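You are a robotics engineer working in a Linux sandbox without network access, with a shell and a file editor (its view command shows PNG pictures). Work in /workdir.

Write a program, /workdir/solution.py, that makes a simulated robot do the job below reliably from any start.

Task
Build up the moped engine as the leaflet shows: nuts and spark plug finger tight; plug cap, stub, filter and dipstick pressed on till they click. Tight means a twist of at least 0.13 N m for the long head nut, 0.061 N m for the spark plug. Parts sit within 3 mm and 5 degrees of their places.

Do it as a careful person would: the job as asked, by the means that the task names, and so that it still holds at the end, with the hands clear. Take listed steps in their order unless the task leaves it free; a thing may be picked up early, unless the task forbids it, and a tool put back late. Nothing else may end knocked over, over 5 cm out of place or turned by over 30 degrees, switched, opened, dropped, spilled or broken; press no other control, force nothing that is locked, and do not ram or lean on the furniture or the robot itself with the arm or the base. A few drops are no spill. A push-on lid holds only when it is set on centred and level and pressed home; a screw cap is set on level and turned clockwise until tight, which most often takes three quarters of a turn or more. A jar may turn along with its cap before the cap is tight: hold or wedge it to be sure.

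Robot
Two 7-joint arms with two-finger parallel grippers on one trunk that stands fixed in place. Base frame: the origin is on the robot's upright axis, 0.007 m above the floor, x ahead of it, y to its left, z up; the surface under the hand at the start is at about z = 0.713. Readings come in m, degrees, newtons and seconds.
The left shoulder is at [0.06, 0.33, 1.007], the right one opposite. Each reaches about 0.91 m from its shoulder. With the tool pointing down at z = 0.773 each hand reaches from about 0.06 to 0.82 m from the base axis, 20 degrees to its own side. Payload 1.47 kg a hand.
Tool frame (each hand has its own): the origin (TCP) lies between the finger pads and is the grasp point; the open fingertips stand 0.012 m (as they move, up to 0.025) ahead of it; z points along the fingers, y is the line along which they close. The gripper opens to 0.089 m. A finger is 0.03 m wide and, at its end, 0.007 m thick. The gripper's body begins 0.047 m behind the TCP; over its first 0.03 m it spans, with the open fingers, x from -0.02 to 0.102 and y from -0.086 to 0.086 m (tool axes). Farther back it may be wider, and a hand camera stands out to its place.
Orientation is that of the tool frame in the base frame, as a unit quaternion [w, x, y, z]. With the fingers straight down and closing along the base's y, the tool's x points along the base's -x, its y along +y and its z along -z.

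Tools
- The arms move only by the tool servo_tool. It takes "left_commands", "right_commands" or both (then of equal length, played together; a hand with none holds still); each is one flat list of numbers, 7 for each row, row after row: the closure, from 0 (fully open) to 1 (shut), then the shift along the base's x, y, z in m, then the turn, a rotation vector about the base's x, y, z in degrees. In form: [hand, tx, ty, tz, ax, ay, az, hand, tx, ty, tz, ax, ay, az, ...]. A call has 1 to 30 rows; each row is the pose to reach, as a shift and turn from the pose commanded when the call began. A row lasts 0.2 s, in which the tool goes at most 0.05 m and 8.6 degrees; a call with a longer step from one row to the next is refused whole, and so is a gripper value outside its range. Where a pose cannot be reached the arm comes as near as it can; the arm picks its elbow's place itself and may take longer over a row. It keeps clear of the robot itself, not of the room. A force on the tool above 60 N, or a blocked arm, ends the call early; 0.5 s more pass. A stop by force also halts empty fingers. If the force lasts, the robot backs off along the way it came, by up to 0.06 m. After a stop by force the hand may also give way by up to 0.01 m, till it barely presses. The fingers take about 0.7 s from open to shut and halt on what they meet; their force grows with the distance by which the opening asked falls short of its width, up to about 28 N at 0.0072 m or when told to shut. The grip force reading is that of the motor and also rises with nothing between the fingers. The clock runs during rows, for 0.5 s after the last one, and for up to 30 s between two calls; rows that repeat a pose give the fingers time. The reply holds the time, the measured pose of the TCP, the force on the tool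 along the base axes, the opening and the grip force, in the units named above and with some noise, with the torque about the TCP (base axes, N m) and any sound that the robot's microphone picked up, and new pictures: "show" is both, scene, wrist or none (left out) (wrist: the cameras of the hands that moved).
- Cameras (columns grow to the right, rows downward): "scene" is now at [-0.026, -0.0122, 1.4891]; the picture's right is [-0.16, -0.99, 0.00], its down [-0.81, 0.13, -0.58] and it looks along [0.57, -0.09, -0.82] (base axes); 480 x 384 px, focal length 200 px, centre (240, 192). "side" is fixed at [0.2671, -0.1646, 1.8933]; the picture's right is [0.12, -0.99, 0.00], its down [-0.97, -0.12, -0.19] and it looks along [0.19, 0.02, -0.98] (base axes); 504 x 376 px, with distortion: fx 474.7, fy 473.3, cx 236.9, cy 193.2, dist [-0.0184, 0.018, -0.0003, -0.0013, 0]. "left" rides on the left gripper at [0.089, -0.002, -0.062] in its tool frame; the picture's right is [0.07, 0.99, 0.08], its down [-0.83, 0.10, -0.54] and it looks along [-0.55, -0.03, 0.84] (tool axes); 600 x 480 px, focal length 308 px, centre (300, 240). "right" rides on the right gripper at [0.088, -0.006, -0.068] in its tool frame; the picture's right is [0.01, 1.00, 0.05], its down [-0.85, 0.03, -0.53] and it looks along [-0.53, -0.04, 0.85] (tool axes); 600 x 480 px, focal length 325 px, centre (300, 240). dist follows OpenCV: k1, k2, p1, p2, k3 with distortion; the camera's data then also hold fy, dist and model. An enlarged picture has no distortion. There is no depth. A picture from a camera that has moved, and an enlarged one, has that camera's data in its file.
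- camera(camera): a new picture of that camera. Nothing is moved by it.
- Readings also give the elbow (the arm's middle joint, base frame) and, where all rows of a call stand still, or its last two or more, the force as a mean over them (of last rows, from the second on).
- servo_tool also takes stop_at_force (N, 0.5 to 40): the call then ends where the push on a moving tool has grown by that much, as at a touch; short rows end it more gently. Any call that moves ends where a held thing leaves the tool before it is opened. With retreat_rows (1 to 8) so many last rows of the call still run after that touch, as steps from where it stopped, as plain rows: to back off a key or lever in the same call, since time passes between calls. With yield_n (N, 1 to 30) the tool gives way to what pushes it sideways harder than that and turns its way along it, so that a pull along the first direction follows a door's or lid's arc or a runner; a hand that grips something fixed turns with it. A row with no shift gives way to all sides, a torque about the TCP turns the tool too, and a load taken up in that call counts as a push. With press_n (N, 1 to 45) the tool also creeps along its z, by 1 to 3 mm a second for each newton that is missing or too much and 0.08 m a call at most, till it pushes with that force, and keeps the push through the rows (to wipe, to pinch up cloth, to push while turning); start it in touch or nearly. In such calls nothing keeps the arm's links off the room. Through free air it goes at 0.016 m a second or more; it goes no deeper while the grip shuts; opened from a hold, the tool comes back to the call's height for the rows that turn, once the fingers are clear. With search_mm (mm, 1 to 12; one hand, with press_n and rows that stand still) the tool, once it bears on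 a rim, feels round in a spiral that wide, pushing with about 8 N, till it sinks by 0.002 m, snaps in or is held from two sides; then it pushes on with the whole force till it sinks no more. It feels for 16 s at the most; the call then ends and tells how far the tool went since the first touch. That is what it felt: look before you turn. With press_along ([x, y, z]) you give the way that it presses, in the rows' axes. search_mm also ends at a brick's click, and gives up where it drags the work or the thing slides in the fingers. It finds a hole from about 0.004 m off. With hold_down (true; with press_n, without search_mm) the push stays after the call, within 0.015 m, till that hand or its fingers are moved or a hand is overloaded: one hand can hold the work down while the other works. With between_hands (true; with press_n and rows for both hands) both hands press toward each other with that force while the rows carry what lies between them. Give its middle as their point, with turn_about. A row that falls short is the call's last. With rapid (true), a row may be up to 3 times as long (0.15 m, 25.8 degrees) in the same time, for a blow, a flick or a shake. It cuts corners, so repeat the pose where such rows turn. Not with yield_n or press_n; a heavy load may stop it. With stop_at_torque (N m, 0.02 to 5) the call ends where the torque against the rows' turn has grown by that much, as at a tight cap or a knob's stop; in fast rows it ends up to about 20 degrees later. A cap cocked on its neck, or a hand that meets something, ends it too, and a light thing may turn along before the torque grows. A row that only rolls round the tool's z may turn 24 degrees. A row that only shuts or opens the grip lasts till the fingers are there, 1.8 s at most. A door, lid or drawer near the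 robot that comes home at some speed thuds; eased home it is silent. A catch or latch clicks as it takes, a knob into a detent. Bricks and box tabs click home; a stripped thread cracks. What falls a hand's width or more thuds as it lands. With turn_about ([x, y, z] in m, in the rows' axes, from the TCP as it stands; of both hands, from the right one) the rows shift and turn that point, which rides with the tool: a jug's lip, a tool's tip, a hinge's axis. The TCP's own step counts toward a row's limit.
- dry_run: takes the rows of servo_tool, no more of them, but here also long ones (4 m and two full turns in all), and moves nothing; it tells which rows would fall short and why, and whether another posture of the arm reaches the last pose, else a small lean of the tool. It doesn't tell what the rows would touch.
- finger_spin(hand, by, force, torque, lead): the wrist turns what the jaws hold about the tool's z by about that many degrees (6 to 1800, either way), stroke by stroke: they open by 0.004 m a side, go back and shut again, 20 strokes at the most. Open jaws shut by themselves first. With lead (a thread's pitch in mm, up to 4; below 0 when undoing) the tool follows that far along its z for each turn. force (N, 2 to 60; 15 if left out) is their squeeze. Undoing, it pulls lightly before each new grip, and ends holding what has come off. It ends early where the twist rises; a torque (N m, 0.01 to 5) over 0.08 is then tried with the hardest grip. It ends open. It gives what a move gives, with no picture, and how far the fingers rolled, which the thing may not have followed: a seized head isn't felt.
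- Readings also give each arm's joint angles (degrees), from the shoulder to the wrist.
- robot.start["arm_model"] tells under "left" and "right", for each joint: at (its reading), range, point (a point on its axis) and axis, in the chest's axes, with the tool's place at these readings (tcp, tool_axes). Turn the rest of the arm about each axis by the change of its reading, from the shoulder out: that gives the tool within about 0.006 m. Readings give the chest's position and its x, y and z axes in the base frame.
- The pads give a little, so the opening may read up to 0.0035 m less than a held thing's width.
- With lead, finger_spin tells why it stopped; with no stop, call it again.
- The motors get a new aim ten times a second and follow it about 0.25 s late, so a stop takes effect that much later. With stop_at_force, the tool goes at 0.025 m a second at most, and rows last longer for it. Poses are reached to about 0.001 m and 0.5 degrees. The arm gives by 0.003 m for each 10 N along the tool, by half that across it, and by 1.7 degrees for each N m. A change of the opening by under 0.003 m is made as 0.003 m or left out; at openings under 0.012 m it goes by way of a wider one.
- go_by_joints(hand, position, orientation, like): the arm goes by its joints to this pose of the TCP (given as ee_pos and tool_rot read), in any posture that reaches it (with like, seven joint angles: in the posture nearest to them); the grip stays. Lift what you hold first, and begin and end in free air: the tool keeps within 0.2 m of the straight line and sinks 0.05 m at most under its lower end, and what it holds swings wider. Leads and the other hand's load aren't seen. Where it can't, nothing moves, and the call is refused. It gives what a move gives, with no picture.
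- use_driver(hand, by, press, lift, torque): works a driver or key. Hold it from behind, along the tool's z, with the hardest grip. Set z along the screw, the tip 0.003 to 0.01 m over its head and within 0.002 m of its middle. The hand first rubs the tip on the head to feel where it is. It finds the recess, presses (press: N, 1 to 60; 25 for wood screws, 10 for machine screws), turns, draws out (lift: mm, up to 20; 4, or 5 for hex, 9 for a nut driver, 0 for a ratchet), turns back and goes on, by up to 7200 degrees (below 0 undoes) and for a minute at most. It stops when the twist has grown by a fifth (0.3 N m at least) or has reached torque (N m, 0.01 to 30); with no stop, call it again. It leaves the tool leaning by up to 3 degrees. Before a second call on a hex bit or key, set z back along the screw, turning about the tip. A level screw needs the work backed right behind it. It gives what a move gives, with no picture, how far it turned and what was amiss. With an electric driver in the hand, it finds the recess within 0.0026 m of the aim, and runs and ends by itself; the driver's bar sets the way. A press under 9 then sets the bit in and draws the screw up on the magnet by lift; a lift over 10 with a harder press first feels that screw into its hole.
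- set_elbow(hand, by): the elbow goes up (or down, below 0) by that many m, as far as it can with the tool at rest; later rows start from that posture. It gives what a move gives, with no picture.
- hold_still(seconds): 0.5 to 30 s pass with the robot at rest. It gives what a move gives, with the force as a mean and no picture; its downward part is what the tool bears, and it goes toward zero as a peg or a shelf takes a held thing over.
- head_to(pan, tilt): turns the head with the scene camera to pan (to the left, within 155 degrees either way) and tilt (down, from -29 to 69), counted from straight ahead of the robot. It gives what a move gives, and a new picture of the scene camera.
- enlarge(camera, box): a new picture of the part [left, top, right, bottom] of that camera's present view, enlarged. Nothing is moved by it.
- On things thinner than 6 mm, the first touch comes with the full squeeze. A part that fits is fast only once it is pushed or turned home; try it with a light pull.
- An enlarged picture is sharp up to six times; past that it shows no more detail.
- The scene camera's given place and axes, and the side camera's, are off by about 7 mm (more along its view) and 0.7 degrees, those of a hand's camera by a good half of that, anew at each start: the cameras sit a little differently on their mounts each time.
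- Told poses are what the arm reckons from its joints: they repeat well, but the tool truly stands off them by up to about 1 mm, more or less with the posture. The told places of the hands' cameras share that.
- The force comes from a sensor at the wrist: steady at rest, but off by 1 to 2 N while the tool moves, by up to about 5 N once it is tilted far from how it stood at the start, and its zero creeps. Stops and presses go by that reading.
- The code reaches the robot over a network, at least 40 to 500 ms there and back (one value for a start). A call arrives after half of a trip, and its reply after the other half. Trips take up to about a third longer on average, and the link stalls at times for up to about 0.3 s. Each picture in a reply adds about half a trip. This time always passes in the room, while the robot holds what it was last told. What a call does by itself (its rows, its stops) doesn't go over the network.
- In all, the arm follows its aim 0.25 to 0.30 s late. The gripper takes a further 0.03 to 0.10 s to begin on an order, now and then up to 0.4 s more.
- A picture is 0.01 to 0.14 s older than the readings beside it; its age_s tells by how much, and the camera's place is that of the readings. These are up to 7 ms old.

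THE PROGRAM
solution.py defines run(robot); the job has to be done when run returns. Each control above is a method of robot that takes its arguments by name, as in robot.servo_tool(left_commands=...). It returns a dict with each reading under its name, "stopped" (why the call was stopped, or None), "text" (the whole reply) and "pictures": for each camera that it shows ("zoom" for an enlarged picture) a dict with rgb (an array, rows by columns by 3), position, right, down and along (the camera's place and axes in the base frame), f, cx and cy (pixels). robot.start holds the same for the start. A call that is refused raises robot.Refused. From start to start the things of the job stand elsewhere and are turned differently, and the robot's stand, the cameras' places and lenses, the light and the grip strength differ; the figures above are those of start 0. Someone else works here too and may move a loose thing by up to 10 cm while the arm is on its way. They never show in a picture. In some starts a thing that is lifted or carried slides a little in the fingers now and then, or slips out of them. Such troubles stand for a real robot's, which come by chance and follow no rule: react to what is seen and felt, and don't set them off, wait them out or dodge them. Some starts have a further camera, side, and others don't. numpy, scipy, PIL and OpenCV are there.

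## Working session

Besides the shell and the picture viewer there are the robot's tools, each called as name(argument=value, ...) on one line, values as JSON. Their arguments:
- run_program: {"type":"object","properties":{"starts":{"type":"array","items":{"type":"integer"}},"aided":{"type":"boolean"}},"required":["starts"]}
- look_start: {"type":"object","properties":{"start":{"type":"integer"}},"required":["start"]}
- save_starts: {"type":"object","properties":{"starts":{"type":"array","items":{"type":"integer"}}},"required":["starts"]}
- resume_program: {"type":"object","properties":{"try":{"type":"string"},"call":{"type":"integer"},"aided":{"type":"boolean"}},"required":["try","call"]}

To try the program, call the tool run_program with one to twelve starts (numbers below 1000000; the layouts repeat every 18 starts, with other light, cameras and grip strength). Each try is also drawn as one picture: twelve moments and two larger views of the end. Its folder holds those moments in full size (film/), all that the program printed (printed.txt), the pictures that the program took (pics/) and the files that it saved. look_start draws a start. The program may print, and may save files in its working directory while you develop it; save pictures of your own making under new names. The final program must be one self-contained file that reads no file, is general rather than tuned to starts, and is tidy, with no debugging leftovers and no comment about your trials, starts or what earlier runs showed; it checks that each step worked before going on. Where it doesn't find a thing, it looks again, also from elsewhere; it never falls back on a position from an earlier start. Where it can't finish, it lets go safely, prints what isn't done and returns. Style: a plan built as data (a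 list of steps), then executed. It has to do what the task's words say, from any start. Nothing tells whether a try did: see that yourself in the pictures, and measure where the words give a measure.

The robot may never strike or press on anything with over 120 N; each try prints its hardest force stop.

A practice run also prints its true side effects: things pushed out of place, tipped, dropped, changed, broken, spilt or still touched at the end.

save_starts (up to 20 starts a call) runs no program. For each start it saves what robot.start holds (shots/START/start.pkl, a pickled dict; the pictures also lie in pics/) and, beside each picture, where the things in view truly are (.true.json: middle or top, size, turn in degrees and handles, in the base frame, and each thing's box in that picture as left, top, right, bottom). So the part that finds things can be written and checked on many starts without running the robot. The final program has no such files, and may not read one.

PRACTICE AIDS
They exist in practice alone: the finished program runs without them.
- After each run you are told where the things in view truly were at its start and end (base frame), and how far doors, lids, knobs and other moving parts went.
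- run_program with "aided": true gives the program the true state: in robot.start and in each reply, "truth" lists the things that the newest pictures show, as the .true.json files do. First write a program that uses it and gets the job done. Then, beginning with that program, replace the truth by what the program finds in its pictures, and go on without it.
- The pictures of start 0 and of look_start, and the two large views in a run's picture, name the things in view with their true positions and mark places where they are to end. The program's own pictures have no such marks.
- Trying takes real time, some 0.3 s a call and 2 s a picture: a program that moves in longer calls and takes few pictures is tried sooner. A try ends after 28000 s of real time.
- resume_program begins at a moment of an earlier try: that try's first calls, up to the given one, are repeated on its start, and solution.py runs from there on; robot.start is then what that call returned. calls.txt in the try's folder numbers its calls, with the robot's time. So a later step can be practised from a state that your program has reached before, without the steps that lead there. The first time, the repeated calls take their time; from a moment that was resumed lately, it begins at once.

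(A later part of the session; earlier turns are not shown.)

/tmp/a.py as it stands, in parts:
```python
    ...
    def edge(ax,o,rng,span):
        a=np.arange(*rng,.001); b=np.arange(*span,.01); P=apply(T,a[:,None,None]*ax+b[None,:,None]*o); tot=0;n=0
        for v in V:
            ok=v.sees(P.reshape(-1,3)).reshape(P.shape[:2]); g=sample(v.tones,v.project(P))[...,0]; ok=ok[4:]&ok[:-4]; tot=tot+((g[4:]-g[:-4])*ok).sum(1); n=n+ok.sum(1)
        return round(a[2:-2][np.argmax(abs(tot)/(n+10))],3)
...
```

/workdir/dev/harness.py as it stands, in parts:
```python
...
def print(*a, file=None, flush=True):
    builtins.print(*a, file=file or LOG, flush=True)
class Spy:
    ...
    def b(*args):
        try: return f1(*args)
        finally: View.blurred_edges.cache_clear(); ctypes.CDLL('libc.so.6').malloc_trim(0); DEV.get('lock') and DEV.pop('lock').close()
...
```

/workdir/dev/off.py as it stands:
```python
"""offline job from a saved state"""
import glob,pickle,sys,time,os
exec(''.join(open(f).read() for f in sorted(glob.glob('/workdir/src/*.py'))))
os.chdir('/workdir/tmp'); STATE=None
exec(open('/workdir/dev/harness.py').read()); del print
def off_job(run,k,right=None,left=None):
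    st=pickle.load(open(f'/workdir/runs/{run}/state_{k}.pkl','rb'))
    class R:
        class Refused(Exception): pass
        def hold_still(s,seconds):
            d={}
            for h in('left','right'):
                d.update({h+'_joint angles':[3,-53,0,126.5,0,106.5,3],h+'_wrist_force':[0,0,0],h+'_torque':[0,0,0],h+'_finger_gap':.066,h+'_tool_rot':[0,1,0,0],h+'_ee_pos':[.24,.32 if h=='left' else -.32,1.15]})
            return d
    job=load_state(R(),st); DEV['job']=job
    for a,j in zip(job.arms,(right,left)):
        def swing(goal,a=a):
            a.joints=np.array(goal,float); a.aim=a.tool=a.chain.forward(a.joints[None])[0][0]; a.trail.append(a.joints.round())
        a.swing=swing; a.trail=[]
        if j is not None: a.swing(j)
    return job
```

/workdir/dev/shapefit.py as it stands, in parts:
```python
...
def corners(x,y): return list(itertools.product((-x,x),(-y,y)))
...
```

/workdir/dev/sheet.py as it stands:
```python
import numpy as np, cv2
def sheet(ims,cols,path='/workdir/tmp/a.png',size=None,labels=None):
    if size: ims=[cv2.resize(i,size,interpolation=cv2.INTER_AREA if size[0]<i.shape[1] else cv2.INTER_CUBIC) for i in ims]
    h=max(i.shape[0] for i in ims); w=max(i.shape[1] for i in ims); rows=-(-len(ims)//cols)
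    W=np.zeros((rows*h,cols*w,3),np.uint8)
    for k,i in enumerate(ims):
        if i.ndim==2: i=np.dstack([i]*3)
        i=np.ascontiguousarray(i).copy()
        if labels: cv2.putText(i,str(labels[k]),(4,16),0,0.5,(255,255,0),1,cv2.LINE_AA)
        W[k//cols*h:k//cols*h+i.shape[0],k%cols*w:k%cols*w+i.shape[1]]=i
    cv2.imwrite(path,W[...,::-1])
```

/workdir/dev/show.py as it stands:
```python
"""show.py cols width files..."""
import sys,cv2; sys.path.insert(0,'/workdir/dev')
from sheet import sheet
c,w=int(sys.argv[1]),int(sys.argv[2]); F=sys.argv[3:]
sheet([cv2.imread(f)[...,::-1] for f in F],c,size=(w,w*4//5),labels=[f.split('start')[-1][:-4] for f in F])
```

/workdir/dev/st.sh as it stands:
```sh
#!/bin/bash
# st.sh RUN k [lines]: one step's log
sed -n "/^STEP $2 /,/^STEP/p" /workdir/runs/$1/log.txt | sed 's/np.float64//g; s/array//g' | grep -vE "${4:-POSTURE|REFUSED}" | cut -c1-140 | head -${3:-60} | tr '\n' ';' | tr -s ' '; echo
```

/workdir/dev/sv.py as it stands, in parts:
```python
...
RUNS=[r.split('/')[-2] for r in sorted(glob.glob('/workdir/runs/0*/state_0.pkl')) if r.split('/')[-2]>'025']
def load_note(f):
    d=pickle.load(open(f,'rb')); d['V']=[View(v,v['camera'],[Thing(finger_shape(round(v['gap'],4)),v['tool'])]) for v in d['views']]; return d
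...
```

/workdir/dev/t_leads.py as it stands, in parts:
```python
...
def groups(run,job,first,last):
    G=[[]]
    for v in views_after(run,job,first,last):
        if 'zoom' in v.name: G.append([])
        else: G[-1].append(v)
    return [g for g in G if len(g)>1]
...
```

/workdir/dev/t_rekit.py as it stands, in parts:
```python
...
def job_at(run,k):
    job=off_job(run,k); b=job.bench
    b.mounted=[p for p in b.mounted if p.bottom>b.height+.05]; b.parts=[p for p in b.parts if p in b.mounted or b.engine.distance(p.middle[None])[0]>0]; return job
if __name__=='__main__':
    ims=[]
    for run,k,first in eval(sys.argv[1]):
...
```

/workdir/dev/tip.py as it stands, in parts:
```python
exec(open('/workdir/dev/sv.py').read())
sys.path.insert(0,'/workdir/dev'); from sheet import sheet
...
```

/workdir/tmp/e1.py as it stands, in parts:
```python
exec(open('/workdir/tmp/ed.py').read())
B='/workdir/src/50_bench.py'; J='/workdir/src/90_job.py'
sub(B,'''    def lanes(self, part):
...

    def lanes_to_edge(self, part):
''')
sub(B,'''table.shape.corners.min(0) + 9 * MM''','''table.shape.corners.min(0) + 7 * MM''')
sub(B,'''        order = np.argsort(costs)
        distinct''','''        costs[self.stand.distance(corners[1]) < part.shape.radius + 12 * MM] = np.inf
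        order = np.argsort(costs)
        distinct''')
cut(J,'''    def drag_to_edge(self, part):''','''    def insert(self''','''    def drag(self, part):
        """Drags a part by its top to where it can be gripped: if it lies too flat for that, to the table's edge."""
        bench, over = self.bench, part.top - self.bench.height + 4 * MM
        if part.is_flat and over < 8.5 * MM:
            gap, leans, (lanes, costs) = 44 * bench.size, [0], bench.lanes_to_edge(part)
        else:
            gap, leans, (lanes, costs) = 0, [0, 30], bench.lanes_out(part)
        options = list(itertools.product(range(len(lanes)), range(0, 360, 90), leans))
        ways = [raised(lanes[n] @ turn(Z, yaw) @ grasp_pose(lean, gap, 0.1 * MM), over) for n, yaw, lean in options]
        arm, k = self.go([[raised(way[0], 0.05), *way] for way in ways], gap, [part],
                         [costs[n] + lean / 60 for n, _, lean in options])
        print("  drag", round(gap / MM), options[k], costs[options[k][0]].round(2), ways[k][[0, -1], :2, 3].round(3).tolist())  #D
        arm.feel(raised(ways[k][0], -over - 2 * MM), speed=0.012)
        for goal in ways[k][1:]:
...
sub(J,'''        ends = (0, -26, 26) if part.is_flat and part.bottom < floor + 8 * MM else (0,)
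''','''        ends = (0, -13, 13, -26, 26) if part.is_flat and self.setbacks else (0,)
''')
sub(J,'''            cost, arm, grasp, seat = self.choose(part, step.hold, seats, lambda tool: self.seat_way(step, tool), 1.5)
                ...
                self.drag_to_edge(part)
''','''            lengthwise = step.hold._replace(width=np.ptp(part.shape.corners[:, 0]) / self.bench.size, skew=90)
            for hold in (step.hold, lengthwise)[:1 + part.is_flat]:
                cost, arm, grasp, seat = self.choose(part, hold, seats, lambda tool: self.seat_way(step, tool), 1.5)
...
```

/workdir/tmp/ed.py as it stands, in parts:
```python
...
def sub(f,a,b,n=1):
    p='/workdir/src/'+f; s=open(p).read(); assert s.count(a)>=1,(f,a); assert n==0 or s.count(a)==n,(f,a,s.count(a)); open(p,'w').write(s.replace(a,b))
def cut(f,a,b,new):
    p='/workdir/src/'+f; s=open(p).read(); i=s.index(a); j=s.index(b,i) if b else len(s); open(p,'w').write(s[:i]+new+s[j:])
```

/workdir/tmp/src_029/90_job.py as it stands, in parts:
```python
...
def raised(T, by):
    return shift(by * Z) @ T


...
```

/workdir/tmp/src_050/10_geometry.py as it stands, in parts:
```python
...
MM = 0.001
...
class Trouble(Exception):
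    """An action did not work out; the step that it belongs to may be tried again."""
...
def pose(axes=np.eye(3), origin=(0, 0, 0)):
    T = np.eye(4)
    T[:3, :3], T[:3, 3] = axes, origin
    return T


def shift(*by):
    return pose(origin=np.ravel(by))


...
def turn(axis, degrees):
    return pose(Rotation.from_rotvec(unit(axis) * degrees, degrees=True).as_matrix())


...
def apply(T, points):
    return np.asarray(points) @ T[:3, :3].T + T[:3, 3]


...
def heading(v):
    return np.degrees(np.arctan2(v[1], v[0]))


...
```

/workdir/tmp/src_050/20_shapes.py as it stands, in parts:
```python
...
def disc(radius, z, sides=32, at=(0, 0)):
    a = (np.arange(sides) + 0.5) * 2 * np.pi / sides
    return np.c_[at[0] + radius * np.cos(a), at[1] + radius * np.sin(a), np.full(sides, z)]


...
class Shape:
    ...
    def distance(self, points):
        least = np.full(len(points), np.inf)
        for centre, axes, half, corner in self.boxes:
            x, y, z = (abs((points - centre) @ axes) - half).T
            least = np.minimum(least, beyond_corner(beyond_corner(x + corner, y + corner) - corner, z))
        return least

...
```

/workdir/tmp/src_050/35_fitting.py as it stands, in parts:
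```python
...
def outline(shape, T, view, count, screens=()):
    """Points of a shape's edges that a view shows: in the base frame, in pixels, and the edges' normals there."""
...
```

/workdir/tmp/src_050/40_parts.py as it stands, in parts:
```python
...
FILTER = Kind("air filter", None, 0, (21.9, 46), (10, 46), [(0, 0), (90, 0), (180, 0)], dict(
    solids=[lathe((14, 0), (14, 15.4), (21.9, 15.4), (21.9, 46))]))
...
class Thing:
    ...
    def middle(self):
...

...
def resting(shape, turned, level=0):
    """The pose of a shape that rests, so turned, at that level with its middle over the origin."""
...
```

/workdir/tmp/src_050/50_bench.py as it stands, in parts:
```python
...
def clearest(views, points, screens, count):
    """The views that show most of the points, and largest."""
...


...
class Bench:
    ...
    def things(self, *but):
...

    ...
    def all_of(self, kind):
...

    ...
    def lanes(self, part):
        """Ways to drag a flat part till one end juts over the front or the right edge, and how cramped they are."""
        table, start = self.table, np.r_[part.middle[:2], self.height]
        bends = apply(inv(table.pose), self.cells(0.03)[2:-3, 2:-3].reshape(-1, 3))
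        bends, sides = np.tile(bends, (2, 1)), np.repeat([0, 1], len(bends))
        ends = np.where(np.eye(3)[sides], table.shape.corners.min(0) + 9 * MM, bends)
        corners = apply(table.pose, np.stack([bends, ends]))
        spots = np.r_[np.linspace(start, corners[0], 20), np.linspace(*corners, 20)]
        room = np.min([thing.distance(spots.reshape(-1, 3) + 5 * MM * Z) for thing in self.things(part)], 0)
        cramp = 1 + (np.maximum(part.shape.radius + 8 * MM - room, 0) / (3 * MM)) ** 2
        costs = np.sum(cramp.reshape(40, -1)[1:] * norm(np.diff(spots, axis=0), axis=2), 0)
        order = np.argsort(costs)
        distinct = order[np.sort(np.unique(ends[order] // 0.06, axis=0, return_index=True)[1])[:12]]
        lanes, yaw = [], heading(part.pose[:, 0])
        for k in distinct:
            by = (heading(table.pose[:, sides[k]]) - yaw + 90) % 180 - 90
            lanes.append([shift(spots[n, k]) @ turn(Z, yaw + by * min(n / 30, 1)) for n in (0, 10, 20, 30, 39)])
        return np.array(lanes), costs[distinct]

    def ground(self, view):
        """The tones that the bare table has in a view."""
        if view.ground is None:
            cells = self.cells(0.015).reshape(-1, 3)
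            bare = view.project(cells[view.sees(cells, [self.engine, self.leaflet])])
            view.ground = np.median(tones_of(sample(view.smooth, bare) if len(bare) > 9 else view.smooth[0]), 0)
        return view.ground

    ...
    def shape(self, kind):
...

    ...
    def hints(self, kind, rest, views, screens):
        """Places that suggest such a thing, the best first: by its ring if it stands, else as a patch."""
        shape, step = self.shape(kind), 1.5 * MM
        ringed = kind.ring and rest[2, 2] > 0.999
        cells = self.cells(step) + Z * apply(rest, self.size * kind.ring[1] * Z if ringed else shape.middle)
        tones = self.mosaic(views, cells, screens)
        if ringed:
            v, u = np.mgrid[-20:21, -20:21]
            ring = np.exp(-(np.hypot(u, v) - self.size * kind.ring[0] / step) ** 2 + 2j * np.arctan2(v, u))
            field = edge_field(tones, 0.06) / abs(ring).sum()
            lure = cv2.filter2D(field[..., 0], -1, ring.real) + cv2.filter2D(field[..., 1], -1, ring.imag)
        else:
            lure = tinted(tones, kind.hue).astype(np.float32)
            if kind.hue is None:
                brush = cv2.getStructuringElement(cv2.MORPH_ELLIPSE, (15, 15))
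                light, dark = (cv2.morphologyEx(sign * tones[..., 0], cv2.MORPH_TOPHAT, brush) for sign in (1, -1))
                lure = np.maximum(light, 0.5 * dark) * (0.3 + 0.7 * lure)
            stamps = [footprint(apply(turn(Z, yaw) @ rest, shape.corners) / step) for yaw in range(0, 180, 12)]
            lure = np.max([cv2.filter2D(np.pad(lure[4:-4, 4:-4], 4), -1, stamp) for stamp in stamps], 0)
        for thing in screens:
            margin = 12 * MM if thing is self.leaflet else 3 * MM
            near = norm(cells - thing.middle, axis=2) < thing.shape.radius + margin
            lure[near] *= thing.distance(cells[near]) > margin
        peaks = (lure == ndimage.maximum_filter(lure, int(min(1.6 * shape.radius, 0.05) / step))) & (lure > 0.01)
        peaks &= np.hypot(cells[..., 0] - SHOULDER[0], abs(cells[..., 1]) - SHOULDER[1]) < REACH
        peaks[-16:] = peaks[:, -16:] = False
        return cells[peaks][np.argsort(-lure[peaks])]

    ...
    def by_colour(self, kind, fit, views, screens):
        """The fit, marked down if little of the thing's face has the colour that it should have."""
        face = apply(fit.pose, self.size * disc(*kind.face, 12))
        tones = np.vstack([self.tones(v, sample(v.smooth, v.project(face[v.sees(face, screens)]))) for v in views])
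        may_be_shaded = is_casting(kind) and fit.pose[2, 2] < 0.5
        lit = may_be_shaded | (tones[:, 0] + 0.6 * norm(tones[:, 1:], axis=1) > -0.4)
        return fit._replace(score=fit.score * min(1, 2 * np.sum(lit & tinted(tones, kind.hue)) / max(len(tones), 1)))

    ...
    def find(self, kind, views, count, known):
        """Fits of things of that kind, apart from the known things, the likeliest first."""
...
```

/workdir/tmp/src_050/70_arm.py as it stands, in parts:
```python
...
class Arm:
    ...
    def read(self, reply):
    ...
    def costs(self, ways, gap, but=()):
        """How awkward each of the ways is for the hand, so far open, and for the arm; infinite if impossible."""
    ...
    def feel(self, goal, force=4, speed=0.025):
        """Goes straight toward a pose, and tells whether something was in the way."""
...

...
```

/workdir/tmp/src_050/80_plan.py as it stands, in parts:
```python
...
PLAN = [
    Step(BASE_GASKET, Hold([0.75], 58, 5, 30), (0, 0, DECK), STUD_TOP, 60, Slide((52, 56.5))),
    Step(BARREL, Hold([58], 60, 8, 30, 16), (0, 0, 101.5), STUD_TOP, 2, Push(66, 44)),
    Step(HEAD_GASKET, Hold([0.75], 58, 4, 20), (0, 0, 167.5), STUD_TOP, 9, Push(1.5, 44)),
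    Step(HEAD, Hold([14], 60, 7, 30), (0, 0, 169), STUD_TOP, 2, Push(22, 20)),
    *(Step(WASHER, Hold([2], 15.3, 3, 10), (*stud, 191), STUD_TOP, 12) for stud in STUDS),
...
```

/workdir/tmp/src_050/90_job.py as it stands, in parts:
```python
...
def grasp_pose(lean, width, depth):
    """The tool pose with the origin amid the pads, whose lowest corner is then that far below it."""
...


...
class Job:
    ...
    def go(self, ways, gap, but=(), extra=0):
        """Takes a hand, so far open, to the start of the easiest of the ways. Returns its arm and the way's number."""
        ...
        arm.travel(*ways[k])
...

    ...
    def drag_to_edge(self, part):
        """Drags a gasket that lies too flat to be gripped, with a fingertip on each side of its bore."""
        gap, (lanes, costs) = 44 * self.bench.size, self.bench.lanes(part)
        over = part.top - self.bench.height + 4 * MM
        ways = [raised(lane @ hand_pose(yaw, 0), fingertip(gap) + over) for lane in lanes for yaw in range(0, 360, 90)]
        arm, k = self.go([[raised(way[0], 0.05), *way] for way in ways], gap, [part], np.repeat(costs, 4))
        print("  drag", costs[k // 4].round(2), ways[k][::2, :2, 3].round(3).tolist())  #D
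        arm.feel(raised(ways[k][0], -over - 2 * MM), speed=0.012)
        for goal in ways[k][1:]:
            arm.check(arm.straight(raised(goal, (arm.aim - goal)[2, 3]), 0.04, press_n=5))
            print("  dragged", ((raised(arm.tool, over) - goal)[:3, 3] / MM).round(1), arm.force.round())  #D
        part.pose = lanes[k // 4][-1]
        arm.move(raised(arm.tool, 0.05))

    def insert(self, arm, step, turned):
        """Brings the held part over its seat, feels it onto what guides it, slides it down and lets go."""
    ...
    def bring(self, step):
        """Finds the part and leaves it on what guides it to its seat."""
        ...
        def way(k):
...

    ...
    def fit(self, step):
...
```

```bash
cd /workdir && python - <<'EOF'
s=open('tmp/e1.py').read()
s=s.replace("B='/workdir/src/50_bench.py'; J='/workdir/src/90_job.py'","B='50_bench.py'; J='90_job.py'")
s=s.replace("""''','''        ends = (0, -13, 13, -26, 26) if part.is_flat and self.setbacks else (0,)
''')""","""''','')
sub(J,'for x in ends]','for x in hold.offsets]')
sub('80_plan.py','''how far the hand may lean, how hard it may push (N), and how far it is turned from the part's sides (degrees).
Hold = namedtuple("Hold", "heights width depth lean push skew", defaults=[8, 0])''','''how far the hand may lean, how hard it may push (N), how far it is turned from the part's sides (degrees),
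# and how far it may be off the part's middle.
Hold = namedtuple("Hold", "heights width depth lean push skew offsets", defaults=[8, 0, [0]])''')
sub(J,'''    def makeshift_holds(self''','''    def holds(self, part, hold):
        \"\"\"The holds that will do to put the part on, the best first: a gasket may be held anywhere round its edge.\"\"\"
        yield hold
        if part.is_flat:
            hold = hold._replace(offsets=(0, -13, 13, -26, 26), depth=3.5)
            yield hold
            yield hold._replace(width=np.ptp(part.shape.corners[:, 0]) / self.bench.size, skew=90)

    def makeshift_holds(self''')
""")
s=s.replace("""            lengthwise = step.hold._replace(width=np.ptp(part.shape.corners[:, 0]) / self.bench.size, skew=90)
            for hold in (step.hold, lengthwise)[:1 + part.is_flat]:""","""            for hold in self.holds(part, step.hold):""")
exec(s)
EOF
python dev/build.py; for r in 19 21 23 25 26 28; do for k in 0 2; do bash dev/st.sh 050_start$r $k 14 | cut -c1-520; echo; done; done
```

```text
long 882         """Poses that follow from things found before: the washers' from their board, the gasket rest's from its load."""
long 1325         """Creeps downward, after a step aside, till the hand pushes with that force. Past a full push, the rows sink."""
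2003 lines 104498 bytes
STEP 0 base gasket call 51 t 110.7 real 143; n0055_001_locate 0.94 [2.1 1. 0. ] ; plan ((0.24), 'right', 0, 0); n0058_002_hover 0.89 [-0.1 -0.5 1.1] ; gripped 58.1 [ 0.1 -0. 0.8]; [65] heard: thud; DROPPED 118 [0.309 0.079 0.185];Setback: dropped.; n0068_003_locate 0.22 [-0.6 3.5 0. ] ; n0071_004_again 0.93 [ 1.1 2.7 16.7] ; lies 0.9 16.0; plan ((0.26), 'left', 1, 0); n0076_005_hover 0.87 [-1.2 -1.6 -0.1] ; gripped 58.1 [-0.2 0.2 0.3];

STEP 2 copper head gasket call 303 t 671.4 real 635; n0307_053_locate 0.96 [-0.5 0.3 0. ] ; plan ((0.28), 'right', 10, 10); n0312_054_hover 0.97 [2. 0.5 1. ] ; gripped 58.1 [0.2 0.5 0.3]; DROPPED 50 [0.341 0.179 0.107];Setback: dropped.; n0323_055_locate 0.20 [9.3 1.8 0. ] ; n0326_056_again 0.97 [20.4 2.8 0.4] ; lies 4.4 -0.1; plan None; drag 0.73 [[0.361, 0.182], [0.393, 0.283], [0.192, 0.28]]; [332] row 26 (right hand): F; dragged [0.9 0.6 1.5] [-0. -1. 6.];

STEP 0 base gasket call 50 t 94.6 real 139; n0054_001_locate 0.93 [ 0.1 -0. 0. ] ; plan ((0.51), 'left', 20, 20); n0059_002_hover 0.87 [-0.2 -1.1 0.3] ; gripped 58.0 [0.2 0. 0.2]; DROPPED 25 [0.339 0.459 0.107];Setback: dropped.; n0070_003_locate 0.76 [-5. -0.3 0. ] ; n0073_004_again 0.83 [-4.5 -0.2 3. ] ; lies 15.4 0.7; plan None; drag 1.02 [[0.334, 0.458], [0.397, 0.595], [0.227, 0.59]]; [78] row 25 (left hand): F; dragged [-0.3 -0.3 13.6] [-0. 0. 1.];



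STEP 0 base gasket call 50 t 96.9 real 204; n0054_001_locate 0.96 [ 0.4 -0.4 0. ] ; plan ((0.48), 'left', 20, 20); n0058_002_hover 0.92 [-0.1 -0.6 0.3] ; gripped 58.1 [-0.1 0.2 0.3]; DROPPED 37 [0.387 0.393 0.105];Setback: dropped.; n0069_003_locate 0.07 [-8.7 -3.3 0. ] ; n0072_004_again 0.92 [-21.4 8.4 5. ] ; lies 14.9 1.3; plan None; drag 0.91 [[0.366, 0.401], [0.495, 0.542], [0.234, 0.525]]; [77] row 26 (left hand): F; dragged [-1. -0.7 0.6] [-3. -2. 5.];

STEP 2 copper head gasket call 424 t 864.6 real 866; n0428_063_locate 0.00 [-1.7 6.4 0. ] ; n0431_064_again 0.00 [-18.8 18.6 9. ] ; lies 2.2 23.3; leads [((0.94), ([0.287, 0.395, 0.718])), ((0.75), ([0.289, 0.393, 0.734])), ((0.31), ([0.241, 0.403, 0.718]))]; n0443_065_locate 0.96 [ 0.6 -0.5 0. ] ; n0446_066_again 0.97 [ 0.6 -0.5 0.3] ; lies 0.7 -0.1; plan None;Setback: there is no room for a hand.; n0449_067_locate 0.96 [-0.2 0. 0. ] ; n0452_068_again 0.97 [-0.1 0. 0.1] ; lies 0.7 0.1; plan None;

STEP 0 base gasket call 52 t 105.5 real 144; n0056_001_locate 0.95 [-0.2 0.3 0. ] ; plan ((0.2), 'right', 10, 10); n0059_002_hover 0.94 [-0. 0.6 0.3] ; gripped 58.1 [ 0.2 0.1 -0. ]; [66] heard: thud; DROPPED 69 [0.472 0.235 0.137];Setback: dropped.; n0069_003_locate 0.05 [ 6.8 -0.8 0. ] ; n0072_004_again 0.07 [ 4.6 -1.8 6. ] ; lies 3.1 3.7; leads [((0.77), ([0.528, 0.235, 0.73 ])), ((0.45), ([0.523, 0.234, 0.745])), ((0.09), ([0.518, 0.181, 0.73 ]))]; n0086_005_locate 0.95 [0.1 0.2 0. ] ; n0089_006_again 0.95 [0.1 

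STEP 2 copper head gasket call 335 t 711.9 real 699; n0339_054_locate 0.95 [-0.3 0.2 0. ] ; plan ((0.11), 'right', 0, 0); n0342_055_hover 0.96 [-0.5 1. 0.3] ; gripped 58.1 [0.2 0. 0.2]; DROPPED 18 [0.478 0.124 0.084];Setback: dropped.; n0354_056_locate 0.21 [-2.1 0.2 0. ] ; n0357_057_again 0.21 [ 0.2 -4.6 11. ] ; lies 4.2 8.5; leads [((0.82), ([0.429, 0.119, 0.73 ])), ((0.75), ([0.428, 0.119, 0.745])), ((0.34), ([0.477, 0.12 , 0.745]))]; n0369_058_locate 0.37 [-5.1 -0.8 0. ] ; n0372_059_again 0.97 [-0.6 -0.2 7.7] ;

STEP 0 base gasket call 50 t 115.2 real 287; n0054_001_locate 0.94 [ 0.3 -0.6 0. ] ; plan ((0.18), 'left', 10, 10); n0057_002_hover 0.84 [ 0.4 -0.6 0.2] ; gripped 58.1 [0.4 0.1 0.3]; DROPPED 100 [0.485 0.299 0.177];Setback: dropped.; n0068_003_locate 0.03 [-8.9 8.9 0. ] ; n0071_004_again 0.13 [-17.7 17.5 -1. ] ; lies 7.4 -5.1; leads [((0.58), ([0.457, 0.32 , 0.725])), ((0.51), ([0.457, 0.321, 0.74 ])), ((0.12), ([0.413, 0.305, 0.74 ]))]; n0083_005_locate 0.44 [-0.7 -0. 0. ] ; n0086_006_again 0.84 [0.3 1. 9.6] ; lie

STEP 2 copper head gasket call 376 t 914.9 real 987; n0380_065_locate 0.00 [3.2 1.5 0. ] ; n0383_066_again 0.00 [ 19.6 -18.5 10.8] ; lies 0.8 26.0; leads [((0.91), ([0.357, 0.463, 0.74 ])), ((0.54), ([0.356, 0.465, 0.725])), ((0.32), ([0.312, 0.488, 0.74 ]))]; n0397_067_locate 0.94 [ 0.1 -0.4 0. ] ; n0400_068_again 0.94 [ 0. -0.2 -0.3] ; lies 0.2 15.1; plan ((0.28), 'left', 10, 10); n0403_069_hover 0.93 [-0.1 0. 0.3] ; gripped 57.8 [-0.2 -0. -0.1]; [410] heard: thud; DROPPED 28 [0.397 0.438 0.222];Setback: dropped.

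STEP 0 base gasket call 51 t 95.2 real 228; n0055_001_locate 0.92 [1.5 3. 0. ] ; plan ((0.27), 'left', 0, 0); n0059_002_hover 0.88 [-0.2 -3.2 0.6] ; gripped 58.2 [0.4 0.1 0.6]; [67] heard: thud; DROPPED 114 [0.547 0.123 0.182];Setback: dropped.; n0070_003_locate 0.95 [-1.5 1.7 0. ] ; n0073_004_again 0.93 [-1.3 1.6 -0.6] ; lies 1.2 -1.4; plan None; drag 0.36 [[0.546, 0.125], [0.479, 0.368], [0.369, 0.359]]; [78] row 25 (left hand): F;

STEP 2 copper head gasket call 301 t 617.8 real 756; n0305_051_locate 0.96 [-0.3 0.6 0. ] ; plan ((0.34), 'left', 10, 10); n0308_052_hover 0.97 [0.1 1.2 0.7] ; gripped 58.2 [-0.3 0.5 0.5]; [315] row 1 (left hand): the held thing left the tool;Setback: the copper head gasket slipped out.; n0319_053_locate 0.14 [-7.9 -4.8 0. ] ; n0322_054_again 0.36 [-18.8 -5.9 -3.5] ; lies 5.1 -2.4; leads [((0.75), ([0.478, 0.225, 0.722])), ((0.72), ([0.477, 0.225, 0.738])), ((0.19), ([0.439, 0.184, 0.738]))]; n0336_055_locate 0.89 
```

```bash
cd /workdir && cat > tmp/e2.py <<'EOF'
exec(open('/workdir/tmp/ed.py').read())
B='50_bench.py'; J='90_job.py'
sub(B,'''"""Poses that follow from things found before: the washers' from their board, the gasket rest's from its load."""''','''"""Poses that follow from what is known: the washers' from their board, the gasket rest's from its load."""''')
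sub('70_arm.py','''"""Creeps downward, after a step aside, till the hand pushes with that force. Past a full push, the rows sink."""''','''"""Steps aside and creeps down till the hand pushes with that force. For more than a full push, rows sink."""''')
sub(B,'''cv2.MORPH_ELLIPSE, (15, 15))''','''cv2.MORPH_ELLIPSE, (45, 45) if kind is FILTER else (15, 15))''')
sub(B,'''        face = apply(fit.pose, self.size * disc(*kind.face, 12))
''','''        if kind is FILTER and fit.pose[2, 2] < 0.5:
            return fit
        face = apply(fit.pose, self.size * disc(*kind.face, 12))
''')
EOF
python tmp/e2.py; cat > tmp/t3.py <<'EOF'
exec(open('/workdir/dev/t_rekit.py').read().split("if __name__=='__main__':\n    ims")[0])
ims=[]
for run,k,first in [('050_start25',16,1330),('050_start26',16,1700)]:
    job=job_at(run,k); b=job.bench; b.parts.remove(b.all_of(FILTER)[0]); shape=b.shape(FILTER)
    for views in groups(run,job,first,first+150)[:3]:
        t=time.time(); F=b.find(FILTER,views,2,b.things())
        print(' ',views[0].name,len(views),round(time.time()-t,1),[f"{f.score:.2f}{f.pose[:2,3].round(3)}{f.pose[2,:3].round().astype(int)}" for f in F[:4]],flush=True)
        f=F[0]; v=clearest(views,apply(f.pose,shape.corners[::9]),b.things(),1)[0]; im=v.rgb.copy()
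        P=outline(shape,f.pose,v,900,b.things())[1]
        for u,w in P[::4]: im[int(w),int(u)]=(0,255,0)
        c=P.mean(0).astype(int).clip(70,(530,410)); ims.append(im[c[1]-70:c[1]+70,c[0]-70:c[0]+70])
sheet(ims,6,size=(280,280))
EOF
OMP_NUM_THREADS=1 python tmp/t3.py
```

```text
  1363_right 3 4.1 ['0.70[ 0.641 -0.533][ 0  0 -1]', '0.32[ 0.594 -0.37 ][-1  0  0]', '0.31[ 0.611 -0.297][-1  0  0]', '0.29[0.324 0.034][-1  0  0]']
  1392_right 16 8.9 ['0.67[ 0.64  -0.533][ 0  0 -1]', '0.25[ 0.614 -0.301][-1  0  0]', '0.25[ 0.885 -0.274][-1  0  0]', '0.20[ 0.568 -0.339][-1  0  0]']
  1441_right 2 3.5 ['0.72[ 0.639 -0.533][ 0  0 -1]', '0.44[ 0.317 -0.121][-1  0  0]', '0.34[ 0.855 -0.218][-1  0  0]', '0.30[ 0.587 -0.319][-1  0  0]']
  1711_left 3 3.7 ['0.62[0.559 0.256][ 0  0 -1]', '0.34[ 0.486 -0.181][0 0 1]', '0.26[0.266 0.435][-1  0  0]', '0.25[0.283 0.154][-1  0  0]']
  1743_right 19 9.3 ['0.64[0.559 0.257][ 0  0 -1]', '0.26[0.272 0.577][-1  0  0]', '0.17[ 0.37  -0.208][-1  0  0]', '0.17[0.262 0.673][-1  0  0]']
  1815_right 16 8.9 ['0.62[0.559 0.257][ 0  0 -1]', '0.25[0.306 0.635][0 0 1]', '0.18[ 0.424 -0.228][-1  0  0]', '0.17[ 0.501 -0.07 ][-1  0  0]']
```

View /workdir/tmp/a.png

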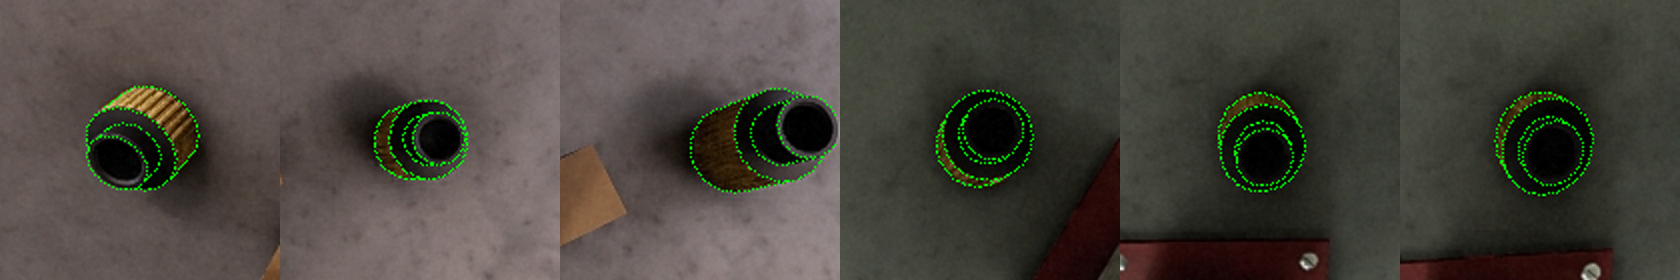

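```bash
cd /workdir && cat > tmp/t4.py <<'EOF'
exec(open('/workdir/dev/sv.py').read())
import builtins
for run,k,n in [('050_start23',0,'n0072_004_again'),('050_start21',0,'n0073_004_again'),('050_start19',2,'n0326_056_again'),('050_start19',2,'n0344_058_again'),('050_start25',2,'n0372_059_again'),('050_start26',0,'n0086_006_again'),('050_start28',3,'n0438_078_again')]:
    job=off_job(run,k); b=job.bench; step=PLAN[k]; d=load_note(glob.glob(f'/workdir/runs/{run}/{n}*.pkl')[0]); job.setbacks=1
    part=b.all_of(step.kind)[0]; part.pose=d['fit'] if isinstance(d['fit'],np.ndarray) else d['fit'][1]; out=[f'{run} tilt {part.tilt:.0f}']; t=time.time()
    job.locate=lambda kind: part
    for a in job.arms:
        def straight(goal,speed,a=a,**o): a.aim=a.tool=goal; return ''
        a.straight=straight
    def pick(arm,part,grasp,hold): raise Trouble('picked')
    job.pick=pick; drag=job.drag
    def dr(p): drag(p); p.pose=shift(*p.middle[:2],b.height)@resting(p.shape,turn(Z,heading(p.pose[:,0])) if p.is_flat else p.pose)
    job.drag=dr
    print=lambda *a: 'dragged' in a[0] or out.append(' '.join(map(str,a)).replace('np.float64','').strip())
    try: job.bring(step)
    except Trouble as e: out.append(str(e))
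    builtins.print('; '.join(out),round(time.time()-t),flush=True)
EOF
OMP_NUM_THREADS=1 python tmp/t4.py
```

```text
Traceback (most recent call last):
  File "/workdir/tmp/t4.py", line 5, in <module>
    part=b.all_of(step.kind)[0]; part.pose=d['fit'] if isinstance(d['fit'],np.ndarray) else d['fit'][1]; out=[f'{run} tilt {part.tilt:.0f}']; t=time.time()
                                                                                                                            ^^^^^^^^^
  File "<string>", line 558, in tilt
IndexError: invalid index to scalar variable.
```

```bash
cd /workdir && grep -n "def note" -A14 dev/harness.py | cut -c1-260; sed -i "s/d\['fit'\]\[1\]/d['fit'][0]/" tmp/t4.py; OMP_NUM_THREADS=1 python tmp/t4.py
```

```text
28:def note(tag, thing, fit, views, frame=np.eye(4), screens=None):
29-    DEV['k'] += 1; name = f"n{DEV['n']:04d}_{DEV['k']:03d}_{tag}"
30-    if fit is not None:
31-        d = (apply(fit.pose, thing.shape.middle) - thing.middle) @ frame[:3, :3] / MM
32-        print(f"  {name} {fit.score:.2f}", d.round(1), (turn_between(thing.pose, fit.pose) @ frame[:3, :3]).round(1) if tag == 'grip' else round(angle(fit.pose[:3, 2], Z), 1) if tag == 'after' else '')
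33-    v = views[-1]; im = np.ascontiguousarray(v.rgb).copy()
34-    for T, col in ((thing.pose, (255, 0, 255)),) + (((fit.pose, (0, 255, 0)),) if fit is not None else ()):
35-        for u, w in outline(thing.shape, T, v, 2500 if thing.kind is None else 400, DEV['job'].bench.things(thing) if screens is None else screens)[1]: im[int(w), int(u)] = col
36-    cv2.imwrite(name + '.jpg', im[..., ::-1], [1, 92])
37-    pickle.dump(dict(tag=tag, kind=thing.kind and thing.kind.name, pose=thing.pose, fit=fit and tuple(fit), frame=frame, size=DEV['job'].bench.size,
38-                     things=[(t.kind and t.kind.name, t.pose) for t in DEV['job'].bench.things(thing)], engine=DEV['job'].bench.engine.pose, truth=DEV.get('truth'), mounted=[(t.kind.name, t.pose) for t in DEV['job'].bench.mounted],
39-                     views=[dict(rgb=x.rgb, f=x.f, cx=x.centre[0], cy=x.centre[1], camera=x.camera, tool=x.screens[0].pose, gap=2 * abs(x.screens[0].shape.corners[:8, 1]).min()) for x in views]), open(name + '.pkl', 'wb'))
40-def save_state(job, tag):
41-    b = job.bench
42-    def th(t, drawing): return (t.shape.radius / Shape(**drawing).radius, t.pose)
050_start23 tilt 15; plan 0 None; plan 0 ((0.29), 'left', 17, 10, array([20., -0.,  6.])); picked 2
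050_start21 tilt 15; plan 0 None; plan 0 None; plan 90 ((0.42), 'left', 5, 10, array([ 0., -5.,  3.])); picked 2
050_start19 tilt 4; plan 0 None; plan 0 None; plan 90 ((0.17), 'left', 14, 10, array([0., 4., 3.])); picked 2
050_start19 tilt 0; plan 0 None; plan 0 None; plan 90 None; the right arm has no free way 9
050_start25 tilt 14; plan 0 None; plan 0 None; plan 90 ((0.17), 'right', 4, 10, array([ 0., -9.,  3.])); picked 3
050_start26 tilt 18; plan 0 None; plan 0 None; plan 90 ((0.36), 'left', 8, 10, array([0., 9., 2.])); picked 2
050_start28 tilt 1; plan 0 None; there is no room for a hand 2
```

```bash
cd /workdir && python - <<'EOF'
s=open('tmp/t4.py').read()
s=s.replace("except Trouble as e: out.append(str(e))","except Trouble as e:\n        out.append(str(e)); out.append(str([f.name for f in traceback.extract_tb(e.__traceback__)])); out.append(str((apply(inv(b.engine.pose),part.middle)/b.size).round())+str([(t.kind and t.kind.name,(t.distance(part.middle[None])/MM).round()) for t in b.things(part) if t.distance(part.middle[None])<.1]))")
s=s.replace("for run,k,n in [","for run,k,n in [")
s=s.replace("('050_start28',3,'n0438_078_again')]:","('050_start28',3,'n0438_078_again')][3::3]:")
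open('tmp/t4b.py','w').write(s)
EOF
OMP_NUM_THREADS=1 python tmp/t4b.py; python dev/show.py 2 600 runs/050_start28/n0438_078_again.jpg runs/050_start19/n0344_058_again.jpg
```

```text
050_start19 tilt 0; plan 0 None; plan 0 None; plan 90 None; drag 46 (0, 180, 0) 28.08 [[0.206, 0.274], [0.376, -0.61]]; plan 0 None; plan 0 ((0.15), 'right', 0, 0, array([27.,  0.,  2.])); picked; ['<module>', 'bring', 'pick']; [617. -59.   1.][] 5
050_start28 tilt 1; plan 0 None; there is no room for a hand; ['<module>', 'bring', 'set_aside', 'dr', 'drag', 'go', 'easiest']; [-102.    1.   15.][(None, array([41.])), ('head nut', array([94.]))] 1
```

View /workdir/tmp/a.png

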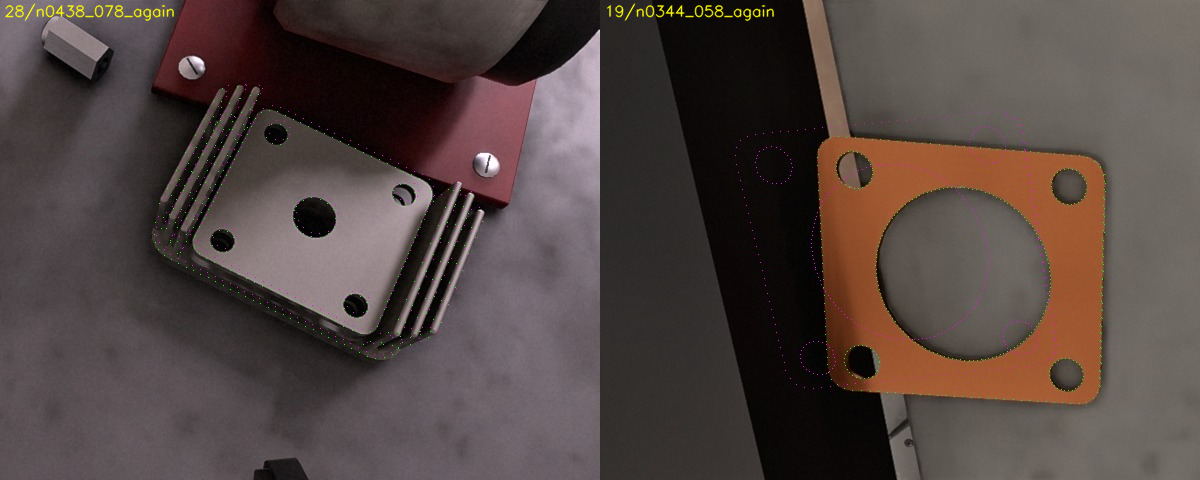

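```bash
cd /workdir && cat > tmp/e3.py <<'EOF'
exec(open('/workdir/tmp/ed.py').read())
B='50_bench.py'; J='90_job.py'
cut(J,'''        if part.is_flat and over < 8.5 * MM:''','''        arm.feel(raised(ways[k][0], -over''','''        if part.is_flat and over < 8.5 * MM:
            (lanes, costs), gap, yaws, leans = bench.lanes_to_edge(part), 44 * bench.size, range(0, 360, 90), [0]
        else:
            (lanes, costs), gap, yaws, leans = bench.lanes_out(part), 0, range(0, 360, 30), [0, -25, 25]
        options = list(itertools.product(range(len(lanes)), yaws, leans))
        ways = [raised(lanes[n] @ turn(Z, yaw) @ grasp_pose(lean, gap, 0.1 * MM), over) for n, yaw, lean in options]
        arm, k = self.go([[raised(way[0], 0.05), *way] for way in ways], gap, [part],
                         [costs[n] + abs(lean) / 50 if costs[n] < 10 else np.inf for n, _, lean in options])
        print("  drag", round(gap / MM), options[k], costs[options[k][0]].round(2), ways[k][[0, -1], :2, 3].round(3).tolist())  #D
''')
EOF
python tmp/e3.py;  OMP_NUM_THREADS=1 python tmp/t4b.py; cat dev/m_tip.py | head -30; cat dev/m_first.py
```

```text
050_start19 tilt 0; plan 0 None; plan 0 None; plan 90 None; there is no room for a hand; ['<module>', 'bring', 'dr', 'drag', 'go', 'easiest']; [-237. -207.    1.][('gasket rest', array([89.]))] 1
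050_start28 tilt 1; plan 0 None; drag 0 (4, 240, -25) 0.0 [[0.619, 0.122], [0.619, 0.172]]; plan 0 ((0.23), 'left', 10, 10, array([-0., -0., 15.])); picked; ['<module>', 'bring', 'pick']; [-155.    6.   16.][(None, array([90.]))] 4
def tr(tag, n):
    T = {t['name']: t for t in DEV.get('truth') or []}
    if n in T: print('      TRUE', tag, T[n]['centre'], T[n].get('tilt'))
def tip(job, step, rest):
    part = job.locate(step.kind); b = job.bench
    for R in (rest, rest @ turn(Z, 180)):
        places = b.free_places(part, R)[:48]
        for hold in job.makeshift_holds(part, step.hold):
            cost, arm, grasp, _ = job.choose(part, hold, places, pick_way, 0.6)
            if arm:
                print('  TIP', R[2, :3].round(1), hold.skew); job.pick(arm, part, grasp, hold); return job.put_down(arm, places)
    print('  CANNOT TIP')
def drop(job, step, rng):
    part = job.locate(step.kind); b = job.bench
    places = b.free_places(part, part.pose)[:12]
    cost, arm, grasp, place = job.choose(part, step.hold, places, pick_way, 0.6)
    job.pick(arm, part, grasp, step.hold)
    ways = [[raised(p @ turn(X, by), 0.08) @ inv(arm.grip)] for p in places for by in (62, -62)]
    arm.travel(*ways[arm.costs(ways, arm.gap, [part]).argmin()]); arm.held = None; arm.set_gap(FULL_GAP); arm.move(arm.tool @ shift(-0.05 * Z))
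    part.pose = raised(part.pose, b.height - part.bottom); print('  DROPPED')
def run(robot):
    job = begin(robot); rng = np.random.default_rng(int(robot.start['left_ee_pos'][0] * 1e4)); b = job.bench
    for k in range(4):
        step = PLAN[k]
        print(f"STEP {k} {step.kind.name} call {DEV['n']} t {DEV['t']} real {time.time() - DEV['t0']:.0f}", flush=True)
        try:
            if k % 2:
                mode = rng.integers(4); print('MODE', mode)
                if mode == 3 or (mode == 1 and k == 3): job.persist(drop, job, step, rng)
                else:
def run(robot):
    job = begin(robot); steps(job)
```

```bash
cd /workdir && sed -i 's/self.cells(0.03)\[2:-3, 2:-3\]/self.cells(0.03)[1:-3, 1:-3]/' src/50_bench.py && cat > tmp/t5.py <<'EOF'
exec(open('/workdir/dev/sv.py').read())
rng=np.random.default_rng(0); seen=set()
for run in RUNS[::-1]:
    L=int(run.split('start')[1])%18
    if L in seen or not os.path.exists(f'/workdir/runs/{run}/state_2.pkl'): continue
    seen.add(L); out=[]
    for k in (0,2):
        job=off_job(run,k); b=job.bench; part=b.all_of(PLAN[k].kind)[0]; home=part.middle; C=[]
        while len(C)<12:
            p=home+rng.uniform(0,.7)*(b.engine.pose[:3,3]-home)+rng.normal(0,.05,3)
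            part.pose=shift(*p[:2],b.height)@turn(Z,rng.uniform(0,180))
            if min(t.distance(part.middle[None])[0] for t in b.things(part))<.036 or b.table.distance(part.middle[None]-2*MM*Z)[0]>0: continue
            C.append(b.lanes_to_edge(part)[1].min())
        out.append(np.sort(C).round(1)[[5,9,10,11]].tolist())
    print(L,round(heading(b.table.pose[:,0])),out,flush=True)
EOF
OMP_NUM_THREADS=1 python tmp/t5.py
```

```text
10 5 [[0.3, 0.4, 0.4, 0.4], [0.3, 0.3, 0.3, 0.3]]
8 2 [[9.3, 14.8, 15.7, 17.6], [0.4, 0.5, 0.7, 0.8]]
7 1 [[0.4, 0.5, 0.6, 0.7], [0.4, 0.5, 0.6, 0.6]]
5 4 [[0.2, 0.3, 0.3, 0.4], [0.3, 0.4, 0.5, 1.8]]
1 1 [[24.9, 25.1, 25.2, 25.5], [25.3, 39.2, 39.4, 42.3]]
9 -6 [[0.1, 8.9, 9.1, 9.4], [0.6, 1.8, 2.3, 2.6]]
6 -2 [[0.1, 4.6, 10.9, 11.1], [0.2, 1.8, 2.2, 2.5]]
2 -6 [[0.4, 0.5, 0.8, 1.6], [0.3, 0.5, 1.9, 2.2]]
0 -2 [[2.1, 4.8, 5.7, 8.3], [0.1, 0.3, 0.3, 0.7]]
16 5 [[1.2, 3.4, 3.7, 5.0], [0.3, 2.0, 2.0, 4.1]]
15 -4 [[0.2, 1.2, 1.4, 1.4], [0.3, 0.4, 0.4, 0.5]]
14 4 [[0.2, 13.3, 13.8, 18.5], [2.1, 4.1, 4.9, 6.1]]
13 5 [[0.3, 0.3, 0.4, 0.5], [0.4, 0.5, 0.8, 1.8]]
11 5 [[0.6, 4.8, 5.9, 6.2], [0.3, 0.4, 0.4, 0.5]]
17 0 [[15.4, 23.3, 24.0, 25.0], [12.0, 22.2, 22.6, 23.4]]
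4 6 [[0.1, 0.4, 8.5, 9.0], [0.2, 4.2, 4.7, 5.0]]
3 2 [[2.0, 2.8, 4.2, 5.7], [0.3, 0.4, 0.4, 1.0]]
```

```bash
cd /workdir && head -22 src/10_geometry.py && cat > tmp/e4.py <<'EOF'
exec(open('/workdir/tmp/ed.py').read())
B='50_bench.py'; J='90_job.py'
cut(B,'''    def lanes_to_edge(self, part):''','''    def ground(self''','''    def lanes_to_edge(self, part):
        """Ways to drag a flat part toward where its end juts over the front or right edge, and how cramped they are."""
        cells = self.cells(0.015)[:-6, :-6] + self.table.pose[:3, :2].sum(1) * 7 * MM
        spots, index = cells.reshape(-1, 3), np.indices(cells.shape[:2]).reshape(2, -1)
        room = np.min([thing.distance(spots + 5 * MM * Z) for thing in (self.stand, *self.things(part))], 0)
        cramp = 1 + 3 * (index.min(0) < 3) + (np.maximum(part.shape.radius + 8 * MM - room, 0) / (3 * MM)) ** 2
        links = KDTree(spots).sparse_distance_matrix(KDTree(spots), 0.035, output_type="coo_matrix").multiply(cramp)
        costs, before = dijkstra(links, indices=norm(spots - part.middle, axis=1).argmin(), return_predecessors=True)
        ends = np.flatnonzero((index.min(0) == 0) & (index.max(0) > 3) & (room > part.shape.radius + 8 * MM))[::2]
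        lanes, ends, yaw = [], sorted(ends, key=costs.item)[:12], heading(part.pose[:, 0])
        for end in ends:
            path, by = [end], (heading(self.table.pose[:, index[:, end].argmin()]) - yaw + 90) % 180 - 90
            while before[path[0]] >= 0:
                path.insert(0, before[path[0]])
            stage = np.vstack([(*part.middle[:2], self.height), spots[path[1:15] or path]])
            stops = ndimage.zoom(stage, (8 / len(stage), 1), order=1, mode="nearest")
            lanes.append([shift(stop) @ turn(Z, yaw + by * min(n / 5, 1)) for n, stop in enumerate(stops)])
        return np.array(lanes), costs[ends]

''')
sub('10_geometry.py','from scipy.spatial import ConvexHull','from scipy.spatial import ConvexHull, KDTree')
EOF
python tmp/e4.py; OMP_NUM_THREADS=1 python tmp/t5.py;  OMP_NUM_THREADS=1 python tmp/t4b.py
```

```text
import itertools
import re
from collections import namedtuple
from contextlib import suppress
from functools import cached_property, lru_cache

import cv2
import numpy as np
from numpy.linalg import inv, norm
from scipy import ndimage
from scipy.optimize import least_squares
from scipy.sparse.csgraph import dijkstra
from scipy.spatial.transform import Rotation

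MM = 0.001
X, Y, Z = np.eye(3)


class Trouble(Exception):
    """An action did not work out; the step that it belongs to may be tried again."""

Traceback (most recent call last):
  File "/workdir/tmp/e4.py", line 23, in <module>
    sub('10_geometry.py','from scipy.spatial import ConvexHull','from scipy.spatial import ConvexHull, KDTree')
    ~~~^^^^^^^^^^^^^^^^^^^^^^^^^^^^^^^^^^^^^^^^^^^^^^^^^^^^^^^^^^^^^^^^^^^^^^^^^^^^^^^^^^^^^^^^^^^^^^^^^^^^^^^^
  File "<string>", line 3, in sub
AssertionError: ('10_geometry.py', 'from scipy.spatial import ConvexHull')
Traceback (most recent call last):
  File "/workdir/tmp/t5.py", line 13, in <module>
    C.append(b.lanes_to_edge(part)[1].min())
             ~~~~~~~~~~~~~~~^^^^^^
  File "<string>", line 711, in lanes_to_edge
NameError: name 'KDTree' is not defined
Traceback (most recent call last):
  File "/workdir/tmp/t4b.py", line 15, in <module>
    try: job.bring(step)
         ~~~~~~~~~^^^^^^
  File "<string>", line 1836, in bring
  File "/workdir/tmp/t4b.py", line 12, in dr
    def dr(p): drag(p); p.pose=shift(*p.middle[:2],b.height)@resting(p.shape,turn(Z,heading(p.pose[:,0])) if p.is_flat else p.pose)
               ~~~~^^^
  File "<string>", line 1762, in drag
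  File "<string>", line 711, in lanes_to_edge
NameError: name 'KDTree' is not defined
```

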